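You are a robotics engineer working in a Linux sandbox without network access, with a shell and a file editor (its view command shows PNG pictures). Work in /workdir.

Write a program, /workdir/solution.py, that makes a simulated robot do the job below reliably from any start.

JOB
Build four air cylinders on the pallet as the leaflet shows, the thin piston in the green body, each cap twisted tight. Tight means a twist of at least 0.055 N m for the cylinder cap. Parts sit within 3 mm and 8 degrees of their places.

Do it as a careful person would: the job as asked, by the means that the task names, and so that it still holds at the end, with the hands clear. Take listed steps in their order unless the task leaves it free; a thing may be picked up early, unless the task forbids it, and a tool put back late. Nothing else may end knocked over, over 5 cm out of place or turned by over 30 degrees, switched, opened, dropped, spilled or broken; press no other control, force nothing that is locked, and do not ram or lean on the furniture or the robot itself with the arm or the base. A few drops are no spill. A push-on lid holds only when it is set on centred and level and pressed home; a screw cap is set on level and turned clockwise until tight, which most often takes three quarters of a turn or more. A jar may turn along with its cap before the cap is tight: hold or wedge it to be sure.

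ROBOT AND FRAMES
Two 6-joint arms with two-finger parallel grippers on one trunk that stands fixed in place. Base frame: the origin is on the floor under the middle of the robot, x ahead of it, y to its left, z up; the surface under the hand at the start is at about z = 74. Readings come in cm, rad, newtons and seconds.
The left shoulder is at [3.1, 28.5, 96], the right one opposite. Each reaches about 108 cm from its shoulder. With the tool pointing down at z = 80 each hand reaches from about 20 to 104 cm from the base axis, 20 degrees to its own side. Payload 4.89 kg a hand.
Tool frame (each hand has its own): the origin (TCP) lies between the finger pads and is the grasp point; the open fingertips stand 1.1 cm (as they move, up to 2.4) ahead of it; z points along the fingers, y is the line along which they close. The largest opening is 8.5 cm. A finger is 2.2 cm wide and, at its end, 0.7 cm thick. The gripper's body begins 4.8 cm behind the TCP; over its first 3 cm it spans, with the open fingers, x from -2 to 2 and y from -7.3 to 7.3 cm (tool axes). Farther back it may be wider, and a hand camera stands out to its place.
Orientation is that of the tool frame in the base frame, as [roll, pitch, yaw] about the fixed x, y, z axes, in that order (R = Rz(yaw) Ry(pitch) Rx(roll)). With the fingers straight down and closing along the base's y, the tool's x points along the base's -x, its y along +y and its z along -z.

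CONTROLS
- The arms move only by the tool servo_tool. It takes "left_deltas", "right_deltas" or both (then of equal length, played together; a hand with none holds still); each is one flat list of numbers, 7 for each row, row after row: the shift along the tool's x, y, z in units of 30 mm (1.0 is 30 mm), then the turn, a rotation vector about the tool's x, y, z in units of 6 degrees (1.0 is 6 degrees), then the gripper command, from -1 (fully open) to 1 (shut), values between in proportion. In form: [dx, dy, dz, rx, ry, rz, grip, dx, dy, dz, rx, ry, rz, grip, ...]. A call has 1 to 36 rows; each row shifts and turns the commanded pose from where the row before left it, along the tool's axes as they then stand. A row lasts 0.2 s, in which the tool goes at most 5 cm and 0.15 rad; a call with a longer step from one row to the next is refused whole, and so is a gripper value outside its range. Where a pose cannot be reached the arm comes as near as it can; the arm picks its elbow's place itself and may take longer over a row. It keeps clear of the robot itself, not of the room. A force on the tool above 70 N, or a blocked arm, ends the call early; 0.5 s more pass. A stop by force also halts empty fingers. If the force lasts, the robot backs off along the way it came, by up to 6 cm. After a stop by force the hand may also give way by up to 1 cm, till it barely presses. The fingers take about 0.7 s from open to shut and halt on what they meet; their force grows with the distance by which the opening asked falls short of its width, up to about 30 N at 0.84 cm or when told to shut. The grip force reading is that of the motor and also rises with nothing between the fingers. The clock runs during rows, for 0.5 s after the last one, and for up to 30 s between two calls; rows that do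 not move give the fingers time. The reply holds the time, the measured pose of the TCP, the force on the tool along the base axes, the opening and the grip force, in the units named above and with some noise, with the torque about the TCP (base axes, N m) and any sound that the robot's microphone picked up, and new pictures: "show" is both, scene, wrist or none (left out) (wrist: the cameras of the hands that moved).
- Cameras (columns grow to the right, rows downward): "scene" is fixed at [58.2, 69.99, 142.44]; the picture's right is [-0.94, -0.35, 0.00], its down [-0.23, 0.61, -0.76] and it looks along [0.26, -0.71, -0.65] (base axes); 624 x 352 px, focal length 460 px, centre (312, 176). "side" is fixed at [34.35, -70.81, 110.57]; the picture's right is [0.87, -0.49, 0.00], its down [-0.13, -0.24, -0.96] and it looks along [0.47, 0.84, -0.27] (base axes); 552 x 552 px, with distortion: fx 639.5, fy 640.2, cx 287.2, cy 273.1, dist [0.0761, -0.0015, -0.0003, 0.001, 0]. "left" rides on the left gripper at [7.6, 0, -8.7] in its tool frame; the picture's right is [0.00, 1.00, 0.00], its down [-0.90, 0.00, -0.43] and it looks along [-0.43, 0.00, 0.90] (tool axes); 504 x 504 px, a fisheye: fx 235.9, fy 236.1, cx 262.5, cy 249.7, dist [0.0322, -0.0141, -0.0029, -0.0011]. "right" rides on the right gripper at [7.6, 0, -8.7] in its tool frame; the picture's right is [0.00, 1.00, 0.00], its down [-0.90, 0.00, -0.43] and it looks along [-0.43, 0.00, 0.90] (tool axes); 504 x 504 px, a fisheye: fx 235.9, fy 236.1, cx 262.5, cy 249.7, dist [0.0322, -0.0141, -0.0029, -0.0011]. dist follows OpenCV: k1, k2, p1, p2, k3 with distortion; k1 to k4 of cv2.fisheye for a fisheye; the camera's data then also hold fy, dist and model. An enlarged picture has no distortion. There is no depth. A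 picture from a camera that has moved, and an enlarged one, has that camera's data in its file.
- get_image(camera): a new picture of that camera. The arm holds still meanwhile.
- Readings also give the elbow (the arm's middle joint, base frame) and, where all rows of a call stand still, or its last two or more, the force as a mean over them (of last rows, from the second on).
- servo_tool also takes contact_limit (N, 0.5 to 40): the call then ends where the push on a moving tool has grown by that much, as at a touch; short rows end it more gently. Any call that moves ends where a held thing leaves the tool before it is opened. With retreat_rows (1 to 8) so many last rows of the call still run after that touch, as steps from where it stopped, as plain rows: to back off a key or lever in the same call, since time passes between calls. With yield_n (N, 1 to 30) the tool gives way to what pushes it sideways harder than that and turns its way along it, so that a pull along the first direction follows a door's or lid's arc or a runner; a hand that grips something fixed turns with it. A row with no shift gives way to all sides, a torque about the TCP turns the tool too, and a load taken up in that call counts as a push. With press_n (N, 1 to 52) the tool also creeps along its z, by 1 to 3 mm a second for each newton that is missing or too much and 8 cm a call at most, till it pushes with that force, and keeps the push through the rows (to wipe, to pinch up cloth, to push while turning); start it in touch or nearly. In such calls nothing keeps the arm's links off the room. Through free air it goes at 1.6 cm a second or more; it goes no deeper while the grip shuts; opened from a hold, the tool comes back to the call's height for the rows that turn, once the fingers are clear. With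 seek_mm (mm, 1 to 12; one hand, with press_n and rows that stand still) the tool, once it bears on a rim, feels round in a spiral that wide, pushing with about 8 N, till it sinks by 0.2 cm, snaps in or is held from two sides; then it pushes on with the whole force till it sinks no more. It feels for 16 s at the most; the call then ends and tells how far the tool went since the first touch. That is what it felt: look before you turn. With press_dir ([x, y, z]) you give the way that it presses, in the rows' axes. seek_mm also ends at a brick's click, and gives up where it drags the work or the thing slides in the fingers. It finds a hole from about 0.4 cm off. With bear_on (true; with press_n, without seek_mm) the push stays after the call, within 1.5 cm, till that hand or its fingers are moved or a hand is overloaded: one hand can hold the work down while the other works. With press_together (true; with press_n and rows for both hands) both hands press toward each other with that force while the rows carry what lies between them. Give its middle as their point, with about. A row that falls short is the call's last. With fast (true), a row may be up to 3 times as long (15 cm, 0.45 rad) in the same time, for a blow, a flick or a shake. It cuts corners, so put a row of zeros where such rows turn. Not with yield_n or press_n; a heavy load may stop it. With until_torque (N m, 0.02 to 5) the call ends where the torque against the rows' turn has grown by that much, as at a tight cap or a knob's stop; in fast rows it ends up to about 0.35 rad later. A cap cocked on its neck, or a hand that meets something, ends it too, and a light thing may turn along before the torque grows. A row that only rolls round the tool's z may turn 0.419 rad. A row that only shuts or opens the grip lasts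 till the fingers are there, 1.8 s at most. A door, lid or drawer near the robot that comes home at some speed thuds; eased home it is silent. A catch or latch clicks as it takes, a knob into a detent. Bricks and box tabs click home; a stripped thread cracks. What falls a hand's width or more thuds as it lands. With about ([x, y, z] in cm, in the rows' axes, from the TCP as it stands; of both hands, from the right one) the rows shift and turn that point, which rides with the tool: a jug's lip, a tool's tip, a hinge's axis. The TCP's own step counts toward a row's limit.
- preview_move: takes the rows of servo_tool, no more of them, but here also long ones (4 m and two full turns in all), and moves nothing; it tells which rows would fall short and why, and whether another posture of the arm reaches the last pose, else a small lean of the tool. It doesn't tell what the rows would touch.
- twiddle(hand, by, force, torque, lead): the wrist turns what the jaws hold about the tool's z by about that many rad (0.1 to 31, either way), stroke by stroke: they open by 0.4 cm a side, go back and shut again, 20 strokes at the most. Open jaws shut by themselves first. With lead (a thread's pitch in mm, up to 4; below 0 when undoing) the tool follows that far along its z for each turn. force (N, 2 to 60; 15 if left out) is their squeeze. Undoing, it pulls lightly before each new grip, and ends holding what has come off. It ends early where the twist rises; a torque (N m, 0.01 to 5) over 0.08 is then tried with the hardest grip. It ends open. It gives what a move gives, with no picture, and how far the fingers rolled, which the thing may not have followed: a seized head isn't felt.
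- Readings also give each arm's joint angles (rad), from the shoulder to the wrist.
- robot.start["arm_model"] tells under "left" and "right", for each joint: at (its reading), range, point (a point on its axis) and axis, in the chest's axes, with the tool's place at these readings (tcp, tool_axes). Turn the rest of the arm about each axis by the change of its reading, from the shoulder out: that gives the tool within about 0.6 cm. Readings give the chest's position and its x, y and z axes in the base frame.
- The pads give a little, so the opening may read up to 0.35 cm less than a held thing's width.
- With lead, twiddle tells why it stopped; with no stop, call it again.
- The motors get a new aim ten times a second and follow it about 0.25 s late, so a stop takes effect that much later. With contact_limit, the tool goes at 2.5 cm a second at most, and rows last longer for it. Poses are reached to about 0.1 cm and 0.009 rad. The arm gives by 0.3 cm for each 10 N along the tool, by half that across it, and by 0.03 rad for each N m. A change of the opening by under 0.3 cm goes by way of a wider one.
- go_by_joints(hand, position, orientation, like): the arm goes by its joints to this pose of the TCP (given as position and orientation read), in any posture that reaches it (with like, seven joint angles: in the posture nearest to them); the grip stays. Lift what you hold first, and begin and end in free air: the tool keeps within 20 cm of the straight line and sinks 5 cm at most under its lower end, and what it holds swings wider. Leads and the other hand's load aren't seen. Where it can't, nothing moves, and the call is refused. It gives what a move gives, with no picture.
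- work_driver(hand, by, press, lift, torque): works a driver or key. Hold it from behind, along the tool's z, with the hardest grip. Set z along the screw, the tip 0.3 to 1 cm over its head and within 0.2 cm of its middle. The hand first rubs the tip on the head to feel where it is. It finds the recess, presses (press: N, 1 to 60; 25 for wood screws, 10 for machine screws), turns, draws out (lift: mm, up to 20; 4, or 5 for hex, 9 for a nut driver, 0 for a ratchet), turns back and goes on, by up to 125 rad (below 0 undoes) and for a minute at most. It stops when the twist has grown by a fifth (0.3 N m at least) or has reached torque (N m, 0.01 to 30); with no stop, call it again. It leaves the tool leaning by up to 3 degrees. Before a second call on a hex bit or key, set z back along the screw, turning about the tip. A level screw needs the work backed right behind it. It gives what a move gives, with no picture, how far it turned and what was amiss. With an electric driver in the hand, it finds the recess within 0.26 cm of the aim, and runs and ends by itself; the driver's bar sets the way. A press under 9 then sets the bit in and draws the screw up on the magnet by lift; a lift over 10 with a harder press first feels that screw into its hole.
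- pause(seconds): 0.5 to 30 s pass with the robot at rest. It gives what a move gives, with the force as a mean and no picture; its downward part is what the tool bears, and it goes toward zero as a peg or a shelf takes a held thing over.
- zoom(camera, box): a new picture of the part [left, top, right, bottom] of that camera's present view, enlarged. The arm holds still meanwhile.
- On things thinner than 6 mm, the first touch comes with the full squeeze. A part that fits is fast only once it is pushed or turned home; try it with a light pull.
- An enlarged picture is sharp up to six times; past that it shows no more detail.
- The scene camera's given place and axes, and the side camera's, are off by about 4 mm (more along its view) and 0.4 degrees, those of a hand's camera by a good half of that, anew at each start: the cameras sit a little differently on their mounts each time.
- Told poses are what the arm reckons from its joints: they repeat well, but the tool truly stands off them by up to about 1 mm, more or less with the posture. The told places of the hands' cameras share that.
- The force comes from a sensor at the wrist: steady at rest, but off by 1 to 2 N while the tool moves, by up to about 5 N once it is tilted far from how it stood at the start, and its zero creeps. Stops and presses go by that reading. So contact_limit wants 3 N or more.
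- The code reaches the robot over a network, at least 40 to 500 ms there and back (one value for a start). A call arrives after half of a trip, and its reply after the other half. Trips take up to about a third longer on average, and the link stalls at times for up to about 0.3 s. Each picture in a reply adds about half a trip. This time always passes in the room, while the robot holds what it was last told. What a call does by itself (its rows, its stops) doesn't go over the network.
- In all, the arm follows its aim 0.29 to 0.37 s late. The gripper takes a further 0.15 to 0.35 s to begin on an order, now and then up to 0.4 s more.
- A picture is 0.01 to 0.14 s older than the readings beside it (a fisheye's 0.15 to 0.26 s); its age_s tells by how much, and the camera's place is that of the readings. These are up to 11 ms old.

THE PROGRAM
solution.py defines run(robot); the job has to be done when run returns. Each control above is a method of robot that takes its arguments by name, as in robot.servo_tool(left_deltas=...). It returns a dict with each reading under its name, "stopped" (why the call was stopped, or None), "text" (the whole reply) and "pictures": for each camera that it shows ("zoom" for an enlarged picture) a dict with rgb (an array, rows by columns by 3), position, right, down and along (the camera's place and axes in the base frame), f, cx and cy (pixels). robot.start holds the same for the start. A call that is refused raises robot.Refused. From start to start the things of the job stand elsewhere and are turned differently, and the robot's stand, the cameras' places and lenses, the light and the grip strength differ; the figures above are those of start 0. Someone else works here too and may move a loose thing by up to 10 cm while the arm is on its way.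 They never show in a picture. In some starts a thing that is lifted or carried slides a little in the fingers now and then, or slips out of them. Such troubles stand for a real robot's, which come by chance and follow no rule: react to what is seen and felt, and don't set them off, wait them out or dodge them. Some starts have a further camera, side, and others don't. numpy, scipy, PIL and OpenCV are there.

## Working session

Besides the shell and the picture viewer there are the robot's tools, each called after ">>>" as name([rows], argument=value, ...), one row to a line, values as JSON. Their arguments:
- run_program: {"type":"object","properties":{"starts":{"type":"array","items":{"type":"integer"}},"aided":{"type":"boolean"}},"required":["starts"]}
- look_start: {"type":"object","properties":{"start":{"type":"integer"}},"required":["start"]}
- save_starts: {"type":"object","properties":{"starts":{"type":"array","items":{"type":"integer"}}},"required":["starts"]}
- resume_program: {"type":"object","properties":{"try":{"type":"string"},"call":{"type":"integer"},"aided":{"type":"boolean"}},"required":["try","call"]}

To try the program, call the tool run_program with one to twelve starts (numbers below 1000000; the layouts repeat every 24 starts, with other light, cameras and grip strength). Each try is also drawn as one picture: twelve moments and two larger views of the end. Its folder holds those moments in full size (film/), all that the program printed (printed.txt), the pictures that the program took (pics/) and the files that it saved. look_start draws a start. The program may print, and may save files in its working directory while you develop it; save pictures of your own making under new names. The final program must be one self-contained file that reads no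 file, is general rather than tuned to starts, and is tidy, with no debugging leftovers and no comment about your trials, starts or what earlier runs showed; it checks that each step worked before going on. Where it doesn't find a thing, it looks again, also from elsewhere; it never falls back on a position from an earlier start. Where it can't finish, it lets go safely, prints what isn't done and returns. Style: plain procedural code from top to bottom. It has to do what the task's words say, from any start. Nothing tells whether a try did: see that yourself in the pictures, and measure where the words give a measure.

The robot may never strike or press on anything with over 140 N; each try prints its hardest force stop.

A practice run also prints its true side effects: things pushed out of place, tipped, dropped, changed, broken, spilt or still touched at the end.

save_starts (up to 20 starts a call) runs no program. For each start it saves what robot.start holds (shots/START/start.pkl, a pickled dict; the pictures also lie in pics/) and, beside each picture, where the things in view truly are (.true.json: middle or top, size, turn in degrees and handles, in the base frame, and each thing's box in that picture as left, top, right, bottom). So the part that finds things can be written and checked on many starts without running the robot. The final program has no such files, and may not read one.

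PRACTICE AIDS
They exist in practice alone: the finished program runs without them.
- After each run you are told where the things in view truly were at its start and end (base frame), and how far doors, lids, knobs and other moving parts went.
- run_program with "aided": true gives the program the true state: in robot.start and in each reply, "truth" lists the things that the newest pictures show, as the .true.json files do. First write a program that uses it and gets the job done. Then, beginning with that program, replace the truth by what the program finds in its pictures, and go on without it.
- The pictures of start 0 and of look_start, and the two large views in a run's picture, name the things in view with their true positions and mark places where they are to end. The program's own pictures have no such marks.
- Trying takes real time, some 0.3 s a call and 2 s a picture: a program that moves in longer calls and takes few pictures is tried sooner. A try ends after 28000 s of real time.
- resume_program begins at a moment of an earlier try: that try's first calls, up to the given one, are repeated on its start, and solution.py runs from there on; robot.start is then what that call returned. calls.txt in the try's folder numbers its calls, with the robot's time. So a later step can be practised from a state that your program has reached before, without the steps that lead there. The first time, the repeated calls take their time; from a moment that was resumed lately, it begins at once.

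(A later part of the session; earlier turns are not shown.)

View /workdir/runs/025_start49/film.png

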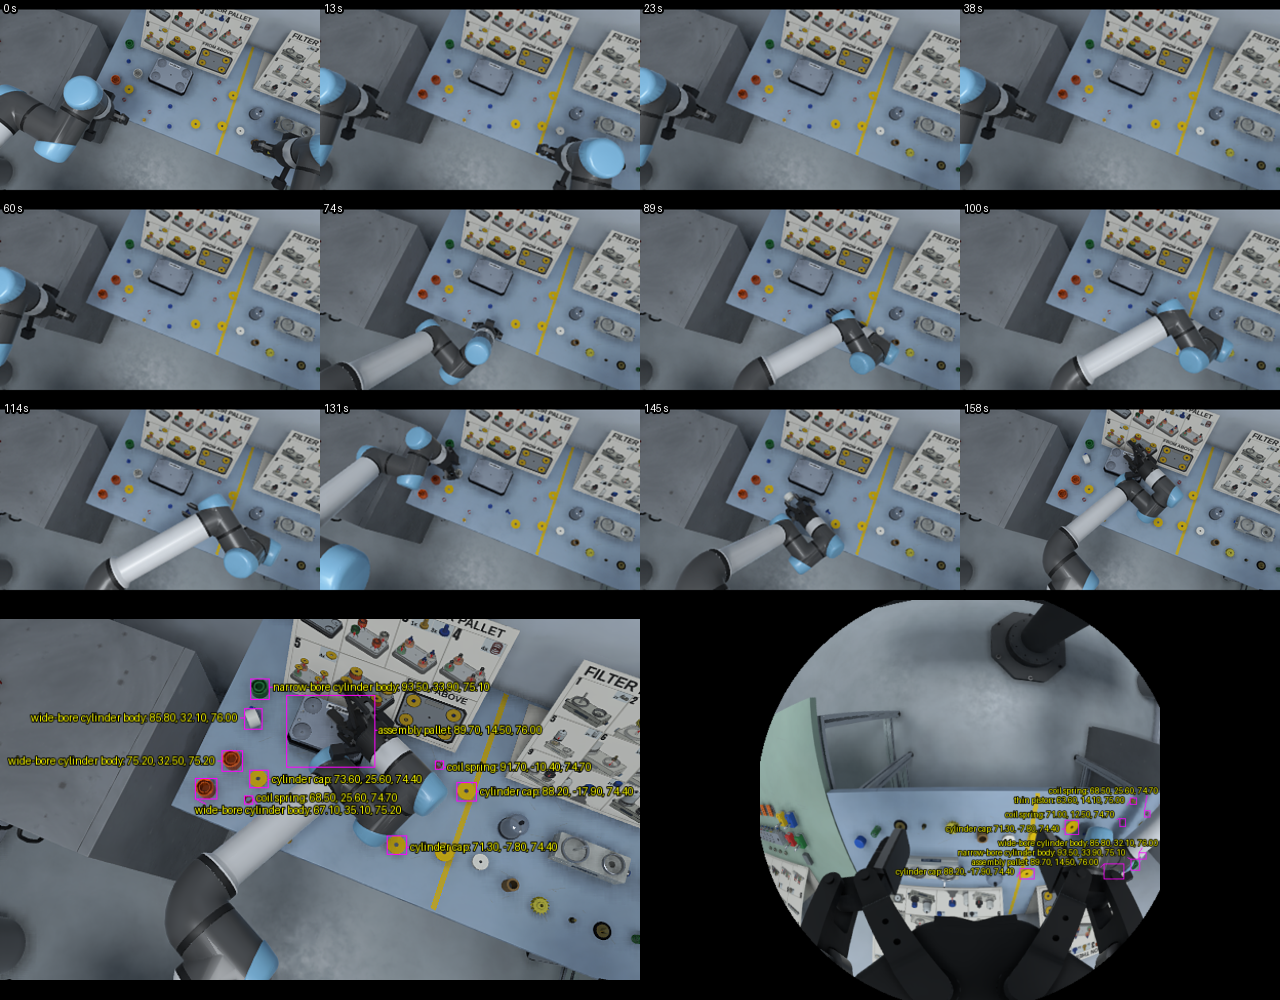

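```bash
cd /workdir; ls; ls dev; cat dev/mk2.sh; wc -l dev/p*.py dev/dbg.py
```

```text
dev
ev.sh
m.png
m2.png
mont.py
pics
pr.sh
runs
shots
solution.py
start0
truth.py
X.npy
c1.py
c2.py
cache_10.pkl
cache_11.pkl
cache_2.pkl
cache_24.pkl
cache_25.pkl
cache_27.pkl
cache_28.pkl
cache_29.pkl
cache_31.pkl
cache_32.pkl
cache_33.pkl
cache_6.pkl
dbg.py
e1.py
e10.py
e11.py
e12.py
e13.py
e14.py
e15.py
e16.py
e17.py
e2.py
e3.py
e4.py
e5.py
e6.py
e7.py
e8.py
e9.py
ed.py
f1.py
f2.py
fingcal.pkl
lib0.py
mk.sh
mk2.sh
o1.py
off.py
p0_head.py
p1_vision.py
p2_models.py
p3_motion.py
p4_survey.py
p5_plan.py
p6_steps.py
p7_run.py
rollcal.pkl
rollcal_t.pkl
stats.py
t1.py
t10.py
t11.py
t12.py
t13.py
t14.py
t15.py
t16.py
t17.py
t18.py
t19.py
t2.py
t3.py
t4.py
t5.py
t6.py
t7.py
t8.py
t9.py
vis0.py
x.py
#!/bin/bash
cat /workdir/dev/p[0-9]_*.py /workdir/dev/dbg.py "$@" > /workdir/solution.py
   68 dev/p0_head.py
  168 dev/p1_vision.py
   89 dev/p2_models.py
  144 dev/p3_motion.py
  131 dev/p4_survey.py
   87 dev/p5_plan.py
  346 dev/p6_steps.py
   23 dev/p7_run.py
   42 dev/dbg.py
 1098 total
```

```bash
cd /workdir; cat dev/p0_head.py dev/p1_vision.py dev/p2_models.py
```

```text
import cv2
import numpy as np
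from scipy import ndimage
from scipy.spatial.transform import Rotation

UP = np.array([0.0, 0.0, 1.0])
TABLE = 74.0
CAMERA_PLACE = np.array([7.6, 0.0, -8.7])
CAMERA_AXES = np.array([[0, -0.9029, -0.4299], [1, 0, 0], [0, -0.4299, 0.9029]])
EDGE_TRUST = 0.1
CHANNELS = {"grey": lambda r, g, b: (r + g + b) / 3,
            "orange": lambda r, g, b: np.minimum(r - b, 1.5 * (r - g)),
            "green": lambda r, g, b: np.minimum(g - r, 2 * (g - b)),
            "blue": lambda r, g, b: b - g,
            "yellow": lambda r, g, b: np.minimum(g - b, r - b) - np.maximum(r - g, 0) / 2,
            "red": lambda r, g, b: r - g + 2 * np.minimum(b - g, 0),
            "pale": lambda r, g, b: 2 * np.minimum(np.minimum(r, g), b) - np.maximum(np.maximum(r, g), b)}
LEAST_TINT = {"orange": 0.5, "green": 0.25, "blue": 0.38, "yellow": 0.1, "red": -0.05, "pale": 0.1}

# Each kind of part: height and radius (cm), and the channel in which it stands out.
PARTS = {"orange body": (2.5, 2.0, "orange"), "green body": (2.26, 2.0, "green"), "cap": (0.8, 2.0, "yellow"),
         "silver body": (2.5, 2.0, "pale"), "wide piston": (2.1, 0.98, "blue"), "thin piston": (2.1, 0.79, "yellow"),
         "spring": (1.45, 0.735, "red")}
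ROD = 0.385
UPRIGHT = (1, 1, 0.01, 1e-4, 1e-4)
POCKET_RADIUS = 2.07
PALLET_TOP = 78.04
POCKET_DEPTH = 0.62
LABEL = (4.6, 0.25, 0.65, 2.6)

# The leaflet's arrangement, in the pallet's frame: x toward the label, y to the left of that.
POCKETS = [((3.315, 5.78), ("orange body", "wide piston", "spring", "cap")),
           ((3.315, -5.78), ("silver body", "wide piston", "spring", "cap")),
           ((-3.315, 5.78), ("green body", "thin piston", "spring", "cap")),
           ((-3.315, -5.78), ("orange body", "wide piston", "spring", "cap"))]

# How each family is gripped (cm): its width there, and how far under its top the fingertips reach.
GRIPS = {"body": (4.0, 1.15), "piston": (0.77, 0.6), "spring": (1.47, 0.5), "cap": (4.0, 0.38)}
LEAST_SHARE = {"body": 0.45, "piston": 0.55, "spring": 0.42, "cap": 0.4}
CAP_SKIRT = 0.37
CAP_RISE = 0.43
BORE_FLOOR = 0.27
PISTON_HEAD = 0.42
TWIST = 0.075
GIVE = np.array([0.015, 0.015, 0.03])

SIDES = {"left": 1, "right": -1}
STRETCH = 81.2
CARRY_HEIGHT = 87.5
HOVER = 3.5
# The gripper's body, camera and last wrist joint as spheres in the tool frame: x, y, z, radius.
HAND_BODY = [(0, 0, -7.5, 2.7), (0, 0, -11.5, 4.3), (0, 0, -15, 4.3), (0, 0, -19, 4.3), (0, 0, -24.2, 5.0),
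             (7.6, 0, -9.5, 2.8), (5, 0, -11.5, 2.5), (-4, 0, -11, 2.0)]

CELL = 0.125
MAP_X, MAP_Y = np.arange(50, 118, CELL), np.arange(-56, 62, CELL)

state = {}


def unit(v):
    return v / np.maximum(np.linalg.norm(v, axis=-1, keepdims=True), 1e-9)


def family(kind):
    return kind.split()[-1]


def project(view, points):
    q = (points - view["eye"]) @ view["axes"]
    return q[..., :2] / np.maximum(q[..., 2:], 1e-3) * view["f"] + view["centre"]


def sample(image, pixels):
    """Bilinear values at pixels; those outside the picture repeat its border."""
    return ndimage.map_coordinates(image, [pixels[..., 1], pixels[..., 0]], order=1, mode="nearest")


def channel(view, name):
    """One grey picture in which things of the named colour are bright."""
    if name not in view:
        view[name] = cv2.GaussianBlur(CHANNELS[name](*cv2.split(view["rgb"])), (0, 0), 0.7)
    return view[name]


def image_normals(view, points, along, outward):
    """Pixels of edge points and the unit normals there, pointing to the edge's outer side."""
    pixels = project(view, points)
    t = project(view, points + 0.01 * along) - pixels
    n = unit(t[:, ::-1] * [-1, 1])
    side = np.sum((project(view, points + 0.01 * outward) - pixels) * n, axis=1)
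    return pixels, n * np.where(side < 0, -1, 1)[:, None]


def placed(view, model, position, axes):
    """A model's visible edges at a pose: channel, points in its own frame, pixels and normals."""
    for name, points, along, outward in model(view, axes.T @ (view["eye"] - position)):
        pixels, normals = image_normals(view, position + points @ axes.T, along @ axes.T, outward @ axes.T)
        seen = sample(view["hidden"], pixels) == 0 if "hidden" in view else slice(None)
        yield name, points[seen], pixels[seen], normals[seen]


def best_shift(view, model, position, axes, shifts, step):
    """Of positions shifted on a grid, the one whose edges lie best on the picture's, and its score."""
    blur = max(1.0, 0.45 * step * view["f"] / np.linalg.norm(view["eye"] - position))
    blur, total, count = round(blur, 1), np.zeros(len(shifts)), 0
    for name, points, _, normals in placed(view, model, position, axes):
        if (name, blur) not in view:
            smooth = cv2.GaussianBlur(channel(view, name), (0, 0), blur)
            g = np.dstack(np.gradient(smooth)[::-1]) * blur
            view[name, blur] = np.pad(g / (np.linalg.norm(g, axis=2, keepdims=True) + 2.0), ((1, 1), (1, 1), (0, 0)))
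        g = view[name, blur]
        pixels = project(view, (position + points[::2] @ axes.T) + shifts[:, None])
        u = np.clip(np.rint(pixels).astype(int) + 1, 0, np.array(g.shape[1::-1]) - 1)
        total -= np.sum(g[u[..., 1], u[..., 0]] * normals[::2], axis=(1, 2))
        count += len(points[::2])
    best = int(np.argmax(total))
    return position + shifts[best], total[best] / max(count, 1)


def find_edges(image, pixels, normals, reach):
    """Along each normal, the steepest fall within reach: its offset in pixels and its strength."""
    t = np.arange(-reach - 3, reach + 3.01, 0.5)
    profiles = sample(image, pixels[:, None] + t[None, :, None] * normals[:, None])
    fall = -2 * ndimage.gaussian_filter1d(profiles, 1.6, axis=1, order=1, mode="nearest")[:, 5:-5]
    t = t[5:-5]
    peak = (fall[:, 1:-1] >= fall[:, :-2]) & (fall[:, 1:-1] > fall[:, 2:])
    k = np.argmax(np.where(peak, fall[:, 1:-1] * (1 - 0.5 * (t[1:-1] / reach) ** 2), -1), axis=1) + 1
    i = np.arange(len(pixels))
    a, b, c = fall[i, k - 1], fall[i, k], fall[i, k + 1]
    offset = t[k] + 0.25 * np.clip((a - c) / np.minimum(a - 2 * b + c, -1e-9), -1, 1)
    inside = np.all((pixels > 2) & (pixels < np.array(image.shape[::-1]) - 3), axis=1)
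    return offset, np.where(peak[i, k - 1] & inside, b, 0)


def fit_model(views, model, position, axes, spread, reaches=(7, 4, 2.5, 2)):
    """Refine a pose until the model's edges lie on the pictures' edges.

    spread: how far the pose may be off, as three shifts (cm) and three turns (rad) in the base axes.
    Returns the pose and the share of the edges that was found.
    """
    spread = np.array(spread, float)
    total = np.zeros(6)
    for reach in reaches:
        rows, offsets, weights = [], [], []
        for view in views:
            for name, points, pixels, normals in placed(view, model, position, axes):
                offset, strength = find_edges(channel(view, name), pixels, normals, reach)
                arms = points @ axes.T
                moves = [e + 0 * arms for e in np.eye(3)] + [np.cross(e, arms) for e in np.eye(3)]
                rows.append(np.column_stack([
                    np.sum((project(view, position + arms + 1e-4 * m) - pixels) * normals, axis=1) / 1e-4
                    for m in moves]))
                offsets.append(offset)
                weights.append(np.clip(strength / 2.5 - 0.2, 0, 1))
        rows, offsets, weights = np.vstack(rows), np.concatenate(offsets), np.concatenate(weights)
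        step = np.zeros(6)
        for scale in np.geomspace(reach, reach / 4, 6):
            w = weights / (1 + ((offsets - rows @ step) / scale) ** 2) ** 2 * EDGE_TRUST
            step = np.linalg.solve(rows.T @ (rows * w[:, None]) + np.diag(spread ** -2.0),
                                   rows.T @ (w * offsets) - total / spread ** 2)
        total += step
        position = position + step[:3]
        axes = Rotation.from_rotvec(step[3:]).as_matrix() @ axes
    tolerance = max(1.3, 0.02 * views[0]["f"] / np.linalg.norm(views[0]["eye"] - position))
    found = (np.abs(offsets - rows @ step) < tolerance) & (weights > 0.15)
    return position, axes, float(np.sum(found) / max(len(found), 20))


def ring(name, radius, height, sign=1, eye=None, side=0, count=72):
    """A level circle, bright inside (sign 1) or outside; side 1 keeps the arc that faces the eye, -1 the rest."""
    a = np.arange(count) * 2 * np.pi / count
    out = np.column_stack([np.cos(a), np.sin(a), 0 * a])
    if side:
        out = out[side * (out @ eye - radius) > 0]
    return name, out * radius + [0, 0, height], np.cross(UP, out), out * sign


def flanks(name, radius, low, high, eye, count=10):
    """The two straight lines of an upright cylinder's outline."""
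    reach = np.hypot(eye[0], eye[1])
    count = count if reach > radius + 2 else 0
    half = np.arccos(min(1.0, radius / reach))
    a = np.arctan2(eye[1], eye[0]) + np.repeat([-half, half], count)
    out = np.column_stack([np.cos(a), np.sin(a), 0 * a])
    return name, out * radius + np.outer(np.tile(np.linspace(low, high, count), 2), UP), UP + 0 * out, out


def tip_depth(gap):
    """How far the fingertips stand ahead of the TCP at an opening."""
    return np.sqrt(5.7 ** 2 - (gap / 2 - 0.58) ** 2) - 3.27


def finger_model(view, eye):
    """The edges of the two finger pads in the tool frame, at the opening of that view."""
    inner, base = view["gap"] / 2 + 0.004, tip_depth(view["gap"]) - 3.70
    edges = []
    for s in (-1, 1):
        for x, y, z, outward in ((1.095, 0.159, np.linspace(0.2, 3.0, 20), (0, -s, 0)),
                                 (1.095, 0.666, np.linspace(0.2, 2.3, 20), (0, s, 0)),
                                 (-1.095, 0.0, np.linspace(0.3, 3.0, 20), (0, s, 0)),
                                 (1.095, np.linspace(0.25, 0.6, 8), 0.0, (0, 0, -1)),
                                 (1.095, np.linspace(0.05, 0.6, 10), 3.381, (0, 0, -1))):
            points = np.column_stack(np.broadcast_arrays(x, s * (inner + y), base + z))
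            outward = outward + 0 * points
            edges.append(("grey", points, np.cross(outward, [1, 0, 0]), outward))
    return edges


def grid(step, *ranges):
    """Shifts on a grid that reaches so far along x, y and z."""
    lines = [np.arange(-np.floor(r / step), np.floor(r / step) + 1) * step for r in ranges]
    return np.stack(np.meshgrid(*lines), axis=-1).reshape(-1, 3)


def mount_from_fingers(views):
    """The camera's true place and axes in the tool frame, from pictures given in that frame."""
    position, axes = np.zeros(3), np.eye(3)
    for step, reach in ((0.12, 0.85), (0.04, 0.2)):
        position, _ = best_shift(views[0], finger_model, position, axes, grid(step, reach, reach, reach), step)
    position, axes, found = fit_model(views, finger_model, position, axes, [0.5] * 3 + [0.005] * 3, (10, 7, 4, 3, 2))
    return axes.T @ (views[0]["eye"] - position), axes.T @ views[0]["axes"], found


def finger_mask(view, position, axes, gap):
    """The part of a hand camera's picture that the fingers cover."""
    mask = np.zeros(view["rgb"].shape[:2], np.uint8)
    tip = tip_depth(gap)
    for s in (-1, 1):
        corners = np.array([[x, s * (gap / 2 + y), tip + z] for x in (-1.15, 1.15)
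                            for y, z in ((-0.03, 0.03), (0.75, 0.03), (-0.03, -3.8), (2.4, -3.8), (1.6, -1.5))])
        pixels = project(view, position + corners @ axes.T)
        cv2.fillConvexPoly(mask, cv2.convexHull(np.rint(pixels).astype(np.int32)), 255)
    return mask


def body_edges(kind, eye):
    top, radius, colour = PARTS[kind]
    bore = 0.885 if kind == "green body" else 1.075
    return [ring("grey", 1.232, top - 0.03), ring("grey", 1.722, top - 0.01, -1), ring("grey", bore, top - 0.02, -1),
            ring(colour, radius, top - 0.02)]


def piston_edges(kind, eye):
    _, radius, colour = PARTS[kind]
    name, points, along, outward = ring(colour, radius, 0.39, 1, eye, -1)
    sight = eye - points
    reach = np.clip(-np.sum(points[:, :2] * sight[:, :2], axis=1) / np.sum(sight[:, :2] ** 2, axis=1), 0,
                    1.7 / sight[:, 2])
    clear = np.linalg.norm((points + reach[:, None] * sight)[:, :2], axis=1) > ROD
    edges = [(name, points[clear], along[clear], outward[clear]), ring(colour, radius, 0.03, 1, eye, 1)]
    if np.hypot(eye[0], eye[1]) > 0.42 * eye[2]:
        edges.append(ring(colour, ROD, 2.03, 1, eye, -1, 36))
    return edges


def spring_edges(kind, eye):
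    """Both sides of the coiled wire."""
    turns = np.linspace(0, 4.5, 130)
    a = 2 * np.pi * turns
    wire = np.column_stack([0.685 * np.cos(a), 0.685 * np.sin(a), np.interp(turns, [0.55, 3.95], [0.07, 1.4])])
    along = unit(np.gradient(wire, axis=0))
    across = unit(np.cross(along, eye - wire))
    return [("red", wire + 0.05 * s * across, along, s * across) for s in (-1, 1)]


def cap_edges(kind, eye):
    return [ring("yellow", 2.0, 0.76, 1, count=108), ring("yellow", 0.5, 0.78, -1, count=36)]


def part_model(kind):
    """The edges of a part that stands upright with the middle of its foot at the origin."""
    edges = {"body": body_edges, "piston": piston_edges, "spring": spring_edges, "cap": cap_edges}[family(kind)]
    return lambda view, eye: edges(kind, eye)


def top_model(kind):
    """What shows of a piston or a spring that stands in a body."""
    if kind == "spring":
        return lambda view, eye: [(name, *(a[arrays[0][:, 2] > 1.05] for a in arrays))
                                  for name, *arrays in spring_edges(kind, eye)]
    return lambda view, eye: [ring(PARTS[kind][2], ROD - 0.02, 2.07, count=36)]


def pocket_model(view, eye):
    return [ring("grey", POCKET_RADIUS, 0, -1)]


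def turned(angle):
    return Rotation.from_rotvec(angle * UP).as_matrix()


def fit_part(views, kind, position, axes, reach, spread):
    """Search a part within reach of a position, then fit it: its foot, its axes and the share found."""
    model = part_model(kind)
    spins = np.arange(16) * np.pi / 8 if kind == "spring" else [0.0]
    step = max(0.04, reach / 12)
    shifts = grid(step, reach, reach, 0)
    tries = [(*best_shift(views[0], model, position, axes @ turned(a), shifts, step), a) for a in spins]
    if step > 0.04:
        position = max(tries, key=lambda t: t[1])[0]
        return fit_part(views, kind, position, axes, min(0.4, 2.5 * step), spread)
    position, _, spin = max(tries, key=lambda t: t[1])
    return fit_model(views, model, position, axes @ turned(spin), [*spread, 0.5 if kind == "spring" else 1e-4])


def rectangle(x, y, half_x, half_y, corner):
    """The sides of a level rectangle that is bright inside, up to so far from its corners."""
    edges = []
    for outward, half, length in (([1, 0, 0], half_x, half_y - corner), ([0, 1, 0], half_y, half_x - corner)):
        for s in (-1, 1):
            out = s * np.tile(outward, (int(6 * length) + 2, 1))
            along = np.cross(UP, out)
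            points = [x, y, 0] + half * out + np.linspace(-length, length, len(out))[:, None] * along
            edges.append(("grey", points, along, out))
    return edges


def pallet_model(view, eye):
    """The pallet's top plate with its label, its middle hole and its empty pockets, from the middle of that plate."""
    name, points, along, outward = ring("grey", POCKET_RADIUS, 0, -1, count=40)
    rims = [(name, points + [*p["seat"], 0], along, outward) for p in state["pockets"] if not p["contents"]]
    return rectangle(0, 0, 5.5, 8.3, 1.3) + rectangle(*LABEL, 0.1) + [ring("grey", 0.3, 0, -1, count=16)] + rims
```

```bash
cd /workdir; cat dev/p3_motion.py dev/p4_survey.py dev/p5_plan.py
```

```text
class Trouble(Exception):
    """A step did not go as it should."""


def call(control, **arguments):
    """Use a control that moves or waits, and keep its readings."""
    state["now"] = getattr(state["robot"], control)(**arguments)
    return state["now"]


def reading(hand, name):
    return np.array(state["now"][f"{hand}_{name}"], float)


def tool_pose(hand):
    return reading(hand, "position"), Rotation.from_euler("xyz", reading(hand, "orientation")).as_matrix()


def tool_axes(yaw, tilt):
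    """Fingers down with the camera toward the robot, then leant away from the camera and turned (degrees)."""
    return Rotation.from_euler("yz", [-tilt, yaw], degrees=True).as_matrix() @ np.diag([-1.0, 1.0, -1.0])


def follow(hand, poses, settle=1, **options):
    """Send the tool through poses, one row each. Returns why it stopped early, or None."""
    rows = []
    position, axes = state["aim"][hand]
    for goal, goal_axes in poses + poses[-1:] * settle:
        turn = Rotation.from_matrix(axes.T @ goal_axes).as_rotvec(degrees=True)
        rows.append([*(axes.T @ (goal - position) / 3), *(turn / 6), state["grip"][hand]])
        position, axes = goal, goal_axes
    for first in range(0, len(rows), 36):
        deltas = np.ravel(rows[first:first + 36]).tolist()
        stopped = call("servo_tool", show="none", **{f"{hand}_deltas": deltas}, **options)["stopped"]
        if stopped:
            break
    if stopped or "press_n" in options:
        position, axes = tool_pose(hand)
    if "press_n" in options:
        position = position - axes @ (GIVE * (axes.T @ reading(hand, "ft_force")))
    state["aim"][hand] = (position, axes)
    return stopped


def line(start, goal, step=4.0, turn=0.13):
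    """Poses along the straight way between two poses."""
    rotation = Rotation.from_matrix(start[1].T @ goal[1]).as_rotvec()
    count = int(np.ceil(max(1, np.linalg.norm(goal[0] - start[0]) / step, np.linalg.norm(rotation) / turn)))
    return [(start[0] + t * (goal[0] - start[0]), start[1] @ Rotation.from_rotvec(t * rotation).as_matrix())
            for t in np.arange(1, count + 1) / count]


def glide(hand, poses):
    """Follow poses through free air and check the arrival. The tracked aim is drawn toward the measured pose."""
    stopped = follow(hand, poses)
    (goal, goal_axes), (stands, axes) = poses[-1], tool_pose(hand)
    off = Rotation.from_matrix(goal_axes.T @ axes).as_rotvec()
    if stopped or np.linalg.norm(stands - goal) > 0.6 or np.linalg.norm(off) > 0.04:
        state["aim"][hand] = (stands, axes)
        note("glide failed", hand, stopped, goal, stands, off, extra(state["now"]))
        raise Trouble(f"the {hand} hand did not arrive ({stopped or 'out of reach'})")
    state["aim"][hand] = (goal + 0.4 * (stands - goal), goal_axes @ Rotation.from_rotvec(0.4 * off).as_matrix())


def move(hand, position, axes=None, step=4.0):
    aim = state["aim"][hand]
    glide(hand, line(aim, (position, aim[1] if axes is None else axes), step))


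def rise(hand, by):
    """Go straight up, and go on where the call ends because the fingers leave what they touched."""
    goal = (tool_pose(hand)[0] + by * UP, state["aim"][hand][1])
    for _ in range(3):
        stopped = follow(hand, line(state["aim"][hand], goal, 1.0))
        if not stopped and np.linalg.norm(tool_pose(hand)[0] - goal[0]) < 0.3:
            break
        state["aim"][hand] = tool_pose(hand)


def lower(hand, by, step=0.15, limit=4):
    """Go slowly straight down. Returns whether something was touched on the way."""
    position, axes = state["aim"][hand]
    return bool(follow(hand, line((position, axes), (position - by * UP, axes), step), contact_limit=limit))


def downward(hand):
    """The way in the tool's axes along which a press pushes straight down, allowing for how the arm gives."""
    return unit(GIVE * -state["aim"][hand][1][2]).tolist()


def set_gap(hand, gap):
    grip = float(np.clip(1 - 2 * gap / 8.5, -1, 1))
    if grip != state["grip"][hand]:
        state["grip"][hand] = grip
        follow(hand, [state["aim"][hand]], settle=3)
    return float(reading(hand, "finger_gap"))


def look(hand, point, radius):
    """An enlarged picture from a hand's camera of all that lies within radius of a point."""
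    position, axes = tool_pose(hand)
    place, mount = state["mount"][hand]
    eye, camera = position + axes @ place, axes @ mount
    lens = state["lens"][hand]
    q = (point - eye) @ camera
    angle = np.arctan2(np.hypot(q[0], q[1]), q[2])
    bent = angle * np.polyval([*lens["dist"][::-1], 1], angle ** 2)
    half = np.clip(lens["f"] * np.arcsin(min(0.9, radius / np.linalg.norm(q))), 32, 200)
    middle = np.clip(lens["f"] * bent * unit(q[:2]) + [lens["cx"], lens["cy"]], half, 503 - half)
    box = np.rint([*(middle - half), *(middle + half)]).astype(int).tolist()
    picture = state["robot"].zoom(camera=hand, box=box)["pictures"]["zoom"]
    view = {"rgb": picture["rgb"].astype(np.float32), "eye": eye, "axes": camera, "f": picture["f"],
            "centre": np.array([picture["cx"], picture["cy"]]), "gap": float(reading(hand, "finger_gap"))}
    view["hidden"] = finger_mask(view, position, axes, view["gap"])
    return view


def calibrate(hand):
    """Find how the hand's camera sits on its mount from the edges of the finger pads."""
    views = []
    for gap, radius in ((5, 3.85), (2, 2.45)):
        set_gap(hand, gap)
        position, axes = tool_pose(hand)
        view = look(hand, position, radius)
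        del view["hidden"]
        views.append({**view, "eye": axes.T @ (view["eye"] - position), "axes": axes.T @ view["axes"]})
    place, mount, found = mount_from_fingers(views)
    note("calib", hand, place - CAMERA_PLACE, found)
    if found > 0.6:
        state["mount"][hand] = (place, mount)
    return found > 0.6


def begin(robot):
    state.update(robot=robot, now=robot.start, aim={}, grip={}, mount={}, lens={}, held=None, hand=None, troubled=False,
                 parts=[], pallet=None, fixed=np.zeros((0, 4)),
                 pockets=[{"seat": seat, "wanted": wanted, "contents": []} for seat, wanted in POCKETS])
    for hand in SIDES:
        state["aim"][hand] = tool_pose(hand)
        state["grip"][hand] = -1.0
        state["mount"][hand] = (CAMERA_PLACE, CAMERA_AXES)
        state["lens"][hand] = robot.get_image(camera=hand)["pictures"][hand]


def top_view(view, height):
    """A picture redrawn on a level plane, on the grid MAP_X by MAP_Y, and where it is valid."""
    points = np.dstack(np.broadcast_arrays(MAP_X[:, None], MAP_Y[None, :], height))
    pixels = project(view, points).astype(np.float32)
    rgb = cv2.remap(view["rgb"], pixels, None, cv2.INTER_LINEAR, borderMode=cv2.BORDER_REPLICATE)
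    hidden = cv2.remap(view["hidden"], pixels, None, cv2.INTER_NEAREST, borderValue=255)
    return rgb, hidden == 0


def disc(outer, inner=-1.0):
    """A kernel that takes the mean over a disc or a ring."""
    r = np.hypot(*np.meshgrid(*[np.arange(-int(outer / CELL), int(outer / CELL) + 1) * CELL] * 2))
    kernel = ((r <= outer) & (r > inner)).astype(np.float32)
    return kernel / kernel.sum()


def spots(view, kind):
    """Places on the table where something of a part's colour and size stands out: (contrast, foot)."""
    height, radius, colour = PARTS[kind]
    rgb, valid = top_view(view, TABLE + (0.4 if "piston" in kind else 0.8 * height))
    brightness = np.maximum(rgb.mean(axis=2), 25)
    if colour == "pale":
        tint = ndimage.gaussian_gradient_magnitude(np.log(brightness), 0.8) * 2.5
    else:
        tint = CHANNELS[colour](*cv2.split(rgb)) / brightness
    coloured = np.clip((tint - LEAST_TINT[colour]) / 0.25, 0, 1)
    inside = cv2.filter2D(coloured, -1, disc(radius, 0.9 if "body" in kind else -1))
    contrast = inside - 1.5 * cv2.filter2D(coloured, -1, disc(radius + 1.3, radius + 0.4))
    valid = ndimage.minimum_filter(valid, int(2 * radius / CELL) + 3)
    peaks = valid & (contrast == ndimage.maximum_filter(contrast, int(3 / CELL))) & (contrast > 0.15)
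    return [(contrast[i, j], np.array([MAP_X[i], MAP_Y[j], TABLE])) for i, j in np.argwhere(peaks)]


def find_parts(views, kind, known):
    """The parts of a kind that stand on the table apart from the known ones, the surest first."""
    found = []
    for contrast, foot, view in sorted([(*s, v) for v in views for s in spots(v, kind)], key=lambda s: -s[0]):
        near = [p for p in known + found if np.linalg.norm(p["foot"] - foot) < PARTS[p["kind"]][1] + 0.9]
        if near or np.hypot(*(state["leaflets"][:, :2] - foot[:2]).T).min() < 1 or on_pallet(foot, 0):
            continue
        foot, _, share = fit_part([view], kind, foot, np.eye(3), 0.6, UPRIGHT)
        if share > (0.3 if kind == "spring" else 0.6):
            found.append({"kind": kind, "foot": foot, "score": share + contrast})
    return sorted(found, key=lambda p: -p["score"])


def on_pallet(points, margin):
    position, axes = state["pallet"]
    return np.all(np.abs((points[..., :2] - position[:2]) @ axes[:2, :2]) < np.add([6.1, 8.8], margin), axis=-1)


def plan_view(views, height):
    """All pictures merged on a level plane, as a view from far above."""
    total, weight = 0.0, 1e-6
    for view in views:
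        rgb, valid = top_view(view, height)
        share = np.minimum(ndimage.distance_transform_edt(valid), 40)[..., None] * view["f"] ** 2
        total, weight = total + rgb * share, weight + share
    return {"rgb": (total / weight).astype(np.float32), "eye": np.array([MAP_X[0], MAP_Y[0], height + 1000]),
            "axes": np.array([[0, 1, 0], [1, 0, 0], [0, 0, -1.0]]), "f": 1000 / CELL, "centre": np.zeros(2)}


def find_pallet(plan):
    """The middle of the pallet's plate, its axes and the share of its edges found; near its last place if known."""
    middle, axes = state["pallet"] or (np.array([84, 6, PALLET_TOP]), np.eye(3))
    shifts, most = (grid(0.4, 11, 11, 0), 48) if state["pallet"] else (grid(0.6, 15, 26, 0), 90)
    tries = [(*best_shift(plan, pallet_model, middle, axes @ turned(a), shifts, 0.5), a)
             for a in np.radians(np.arange(-most, most, 6))]
    position, _, angle = max(tries, key=lambda t: t[1])
    return fit_model([plan], pallet_model, position, axes @ turned(angle), [1, 1, 1e-4, 1e-5, 1e-5, 0.1], (6, 4, 2.5, 2))


def label_contrast(view, position, axes):
    """How much the brightness varies where the label would be on a pallet so turned."""
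    points = np.array([*LABEL[:2], 0]) + grid(0.1, 0.5, 2.3, 0)
    grey = sample(channel(view, "grey"), project(view, position + points @ axes.T))
    return grey.std() / grey.mean()


def table_edge(views, beyond):
    """The y of the table's left edge, which is the first long line along x to the left of beyond."""
    for view in views:
        rgb, valid = top_view(view, TABLE)
        slope = ndimage.gaussian_filter(np.log(rgb + 10), (2, 1.5, 0), order=(0, 1, 0))
        rows = (MAP_X > 66) & (MAP_X < 82)
        line_strength = np.linalg.norm(np.median(slope[rows], axis=0), axis=1)
        lines = (line_strength > 0.01) & valid[rows].all(axis=0) & (MAP_Y > beyond) & (MAP_Y < beyond + 30)
        if lines.any():
            return MAP_Y[np.argmax(lines)]
    return beyond + 2


def as_posts(top):
    """A map of heights as upright posts 1 cm apart: x, y, radius, top."""
    top = ndimage.maximum_filter(top, 5)[2::8, 2::8]
    i, j = np.nonzero(top > 0)
    return np.column_stack([MAP_X[2::8][i], MAP_Y[2::8][j], np.full(len(i), 0.55), top[i, j]])


def find_leaflets(views):
    """The leaflets, which lean back from where warm paper begins behind the pallet, as posts."""
    middle = state["pallet"][0]
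    rgb = plan_view(views, TABLE)["rgb"] + 5
    warmth = cv2.blur(np.log(rgb[..., 0] / rgb[..., 2]), (5, 3))
    rise = np.roll(warmth, -4, axis=0) - np.roll(warmth, 4, axis=0)
    edge = (rise > 0.14) & (rise < 0.6) & (np.abs(MAP_X - middle[0] - 12) < 5)[:, None]
    edge = ndimage.binary_opening(edge, np.ones((2, 40)))
    starts = np.where(edge.any(axis=0), MAP_X[np.argmax(edge, axis=0)] + 0.3, np.inf)
    behind = np.abs(MAP_Y - middle[1]) < 14
    starts[behind] = np.minimum(starts[behind], min(starts[np.abs(MAP_Y - middle[1]) < 20].min(), middle[0] + 11))
    depth = MAP_X[:, None] - np.where(starts < ndimage.minimum_filter(starts, 160) + 2.5, starts, np.inf)
    return as_posts(np.where((depth > 0.3) & (depth < 17), np.minimum(TABLE + 1.96 * depth, 100.5), 0))


def find_others(views, parts):
    """The cabinet beside the table and the things of the next workplace, as posts."""
    points = np.dstack(np.meshgrid(MAP_X, MAP_Y, indexing="ij"))
    middle = state["pallet"][0]
    thing, seen = np.all(points < [middle[0] + 8, middle[1] - 12], axis=2), False
    for part in parts:
        thing &= np.linalg.norm(points - part["foot"][:2], axis=2) > PARTS[part["kind"]][1] + 1.0
    for view in views:
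        rgb, valid = top_view(view, TABLE)
        shade = np.log(rgb + 5)
        ground = ndimage.median_filter(shade[::8, ::8], (13, 13, 1)).repeat(8, axis=0).repeat(8, axis=1)
        tape = ndimage.maximum_filter(CHANNELS["yellow"](*cv2.split(rgb)) > 0.3 * rgb.mean(axis=2), 7)
        thing &= ndimage.grey_closing((np.abs(shade - ground).max(axis=2) > 0.2) & ~tape, 13) | ~valid
        seen = seen | valid
    top = np.where(ndimage.grey_opening(thing & seen & (points[..., 0] > 62), 10), TABLE + 8.3, 0)
    edge = table_edge(views, max([middle[1] + 12] + [p["foot"][1] + 2.5 for p in parts]))
    return as_posts(np.where(np.abs(points[..., 1] - edge - 12.8) < 9, 90.7, top))
def hand_spheres(gap):
    """The hand as spheres in the tool frame: x, y, z, radius."""
    tip, half = tip_depth(gap), gap / 2
    finger = [(half + 0.35, tip - 0.4, 0.4), (half + 0.35, tip - 1.5, 0.4), (half + 0.9, tip - 2.8, 0.6),
              (half + 1.6, tip - 4.3, 1.0), (half + 2.2, tip - 5.4, 1.2), (5.6, -7.5, 1.6)]
    return [(x, s * y, z, r) for y, z, r in finger for x in (-0.7, 0.7) for s in (-1, 1)] + HAND_BODY


def obstacles(spare=None):
    """All that stands in the way, as posts. What stands at the point spare is left out, and the pallet under it."""
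    things = [(*p["foot"][:2], PARTS[p["kind"]][1], TABLE + PARTS[p["kind"]][0]) for p in state["parts"]]
    things += [(*p["place"][:2], 2.0, PALLET_TOP + 2.4) for p in state["pockets"] if p["contents"]]
    things = [t for t in things if spare is None or np.hypot(t[0] - spare[0], t[1] - spare[1]) > 1]
    if state["pallet"] and (spare is None or not on_pallet(spare, 0)):
        position, axes = state["pallet"]
        things += [(*p[:2], 0.7, PALLET_TOP) for p in position + grid(0.9, 5.5, 8.2, 0) @ axes.T]
    return np.vstack([state["fixed"], *things])


def room(hand, poses, spheres, posts):
    """For each pose, how far (up to 3 cm) the arm stays from the posts and from the limits of its joints."""
    positions, axes = (np.array(v) for v in zip(*poses))
    side = SIDES[hand]
    shoulder = np.array([6, 42 * side, 96])
    wrist = positions - 24.2 * axes[:, :, 2] - shoulder
    heading = np.arctan2(wrist[:, 1], wrist[:, 0]) + side * np.arcsin(13.4 / np.hypot(wrist[:, 0], wrist[:, 1]))
    outward = side * np.column_stack([-np.sin(heading), np.cos(heading), 0 * heading])
    across = np.cross(axes[:, :, 2], side * outward)
    wrist -= 10 * unit(across)
    roll = np.arccos(np.clip(-np.sum(unit(across) * axes[:, :, 0], axis=1), -1, 1))
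    least = np.min([STRETCH - np.linalg.norm(wrist + 13.4 * outward, axis=1), 20 * (3.0 - roll),
                    20 * (np.linalg.norm(across, axis=1) - 0.3)], axis=0, initial=3)
    balls = [(positions + axes @ s[:3], s[3]) for s in np.array(spheres)]
    for centres, radius in balls + [(shoulder + wrist + d * outward, 6.5) for d in (0, 6, 12.7)]:
        low, high = centres.min(axis=0) - radius - 5, centres.max(axis=0) + radius + 5
        near = posts[np.all((posts[:, :2] > low[:2]) & (posts[:, :2] < high[:2]), axis=1) & (posts[:, 3] > low[2])]
        aside = np.maximum(np.linalg.norm(centres[:, None, :2] - near[:, :2], axis=2) - near[:, 2], 0)
        above = np.maximum(centres[:, 2:] - near[:, 3], 0)
        least = np.minimum(least, np.hypot(aside, above).min(axis=1, initial=99) - radius)
        if radius > 1.5:
            least = np.minimum(least, centres[:, 2] - radius - TABLE)
    return least


def tip_pose(tip, yaw, tilt, gap):
    """The tool's pose with a point between its fingertips, the nearer to their lower corners the more it leans."""
    axes = tool_axes(yaw, tilt)
    return tip - axes @ [np.clip(0.02 * tilt, -0.9, 0.9), 0, tip_depth(gap)], axes


def best_yaw(hand, tip, tilt, gap, sweep=0):
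    """The yaw that leaves the most room at a point and above it, also when turned on by sweep: (room, yaw)."""
    yaws = np.arange(-120 - sweep, 121, 5)
    poses = [tip_pose(tip + up * UP, yaw + turn, tilt, gap)
             for yaw in yaws for up in (0, HOVER) for turn in {0, sweep / 2, sweep}]
    rooms = room(hand, poses, hand_spheres(gap), obstacles(tip)).reshape(len(yaws), -1).min(axis=1)
    best = np.argmax(np.minimum(rooms, 1.5) - 0.002 * np.abs(yaws + sweep / 2))
    return min(rooms[best], 1.5), yaws[best]


def travel(hand, position, axes):
    """Go to a pose at carrying height, by a way that is drawn back and up as far as the room requires."""
    start, gap = state["aim"][hand], float(reading(hand, "finger_gap"))
    spheres, ways = hand_spheres(gap) + [(0, 0, tip_depth(gap), min(gap / 2, 2))], []
    for limit, level in ((120, CARRY_HEIGHT), (86, CARRY_HEIGHT), (78, CARRY_HEIGHT), (70, CARRY_HEIGHT + 8)):
        first, last = (np.array([min(p[0], limit), p[1], max(p[2], level)]) for p in (start[0], position))
        ends = [np.arctan2(-a[0, 1], a[1, 1]) for a in (start[1], axes)]
        halfway = ((first + last) / 2, turned((ends[1] - ends[0]) / 2) @ start[1])
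        stops = [start, (first, start[1]), halfway, (last, axes), (position, axes)]
        poses = [pose for a, b in zip(stops, stops[1:]) for pose in line(a, b, 3.0)]
        ways.append((min(room(hand, poses, spheres, obstacles()).min(), 1.0) - 0.05 * len(ways), poses))
    least, poses = max(ways, key=lambda way: way[0])
    note("  travel", hand, position.round(1), "ways", np.array([w[0] for w in ways]).round(1)) if least < 0.4 else None
    glide(hand, poses)


def park(hand):
    travel(hand, np.array([52, 36 * SIDES[hand], 104.0]), tool_axes(0, 0))


def use(hand):
    """Make way for a hand: the one that worked before it goes aside."""
    if state["hand"] not in (hand, None):
        park(state["hand"])
    state["hand"] = hand
```

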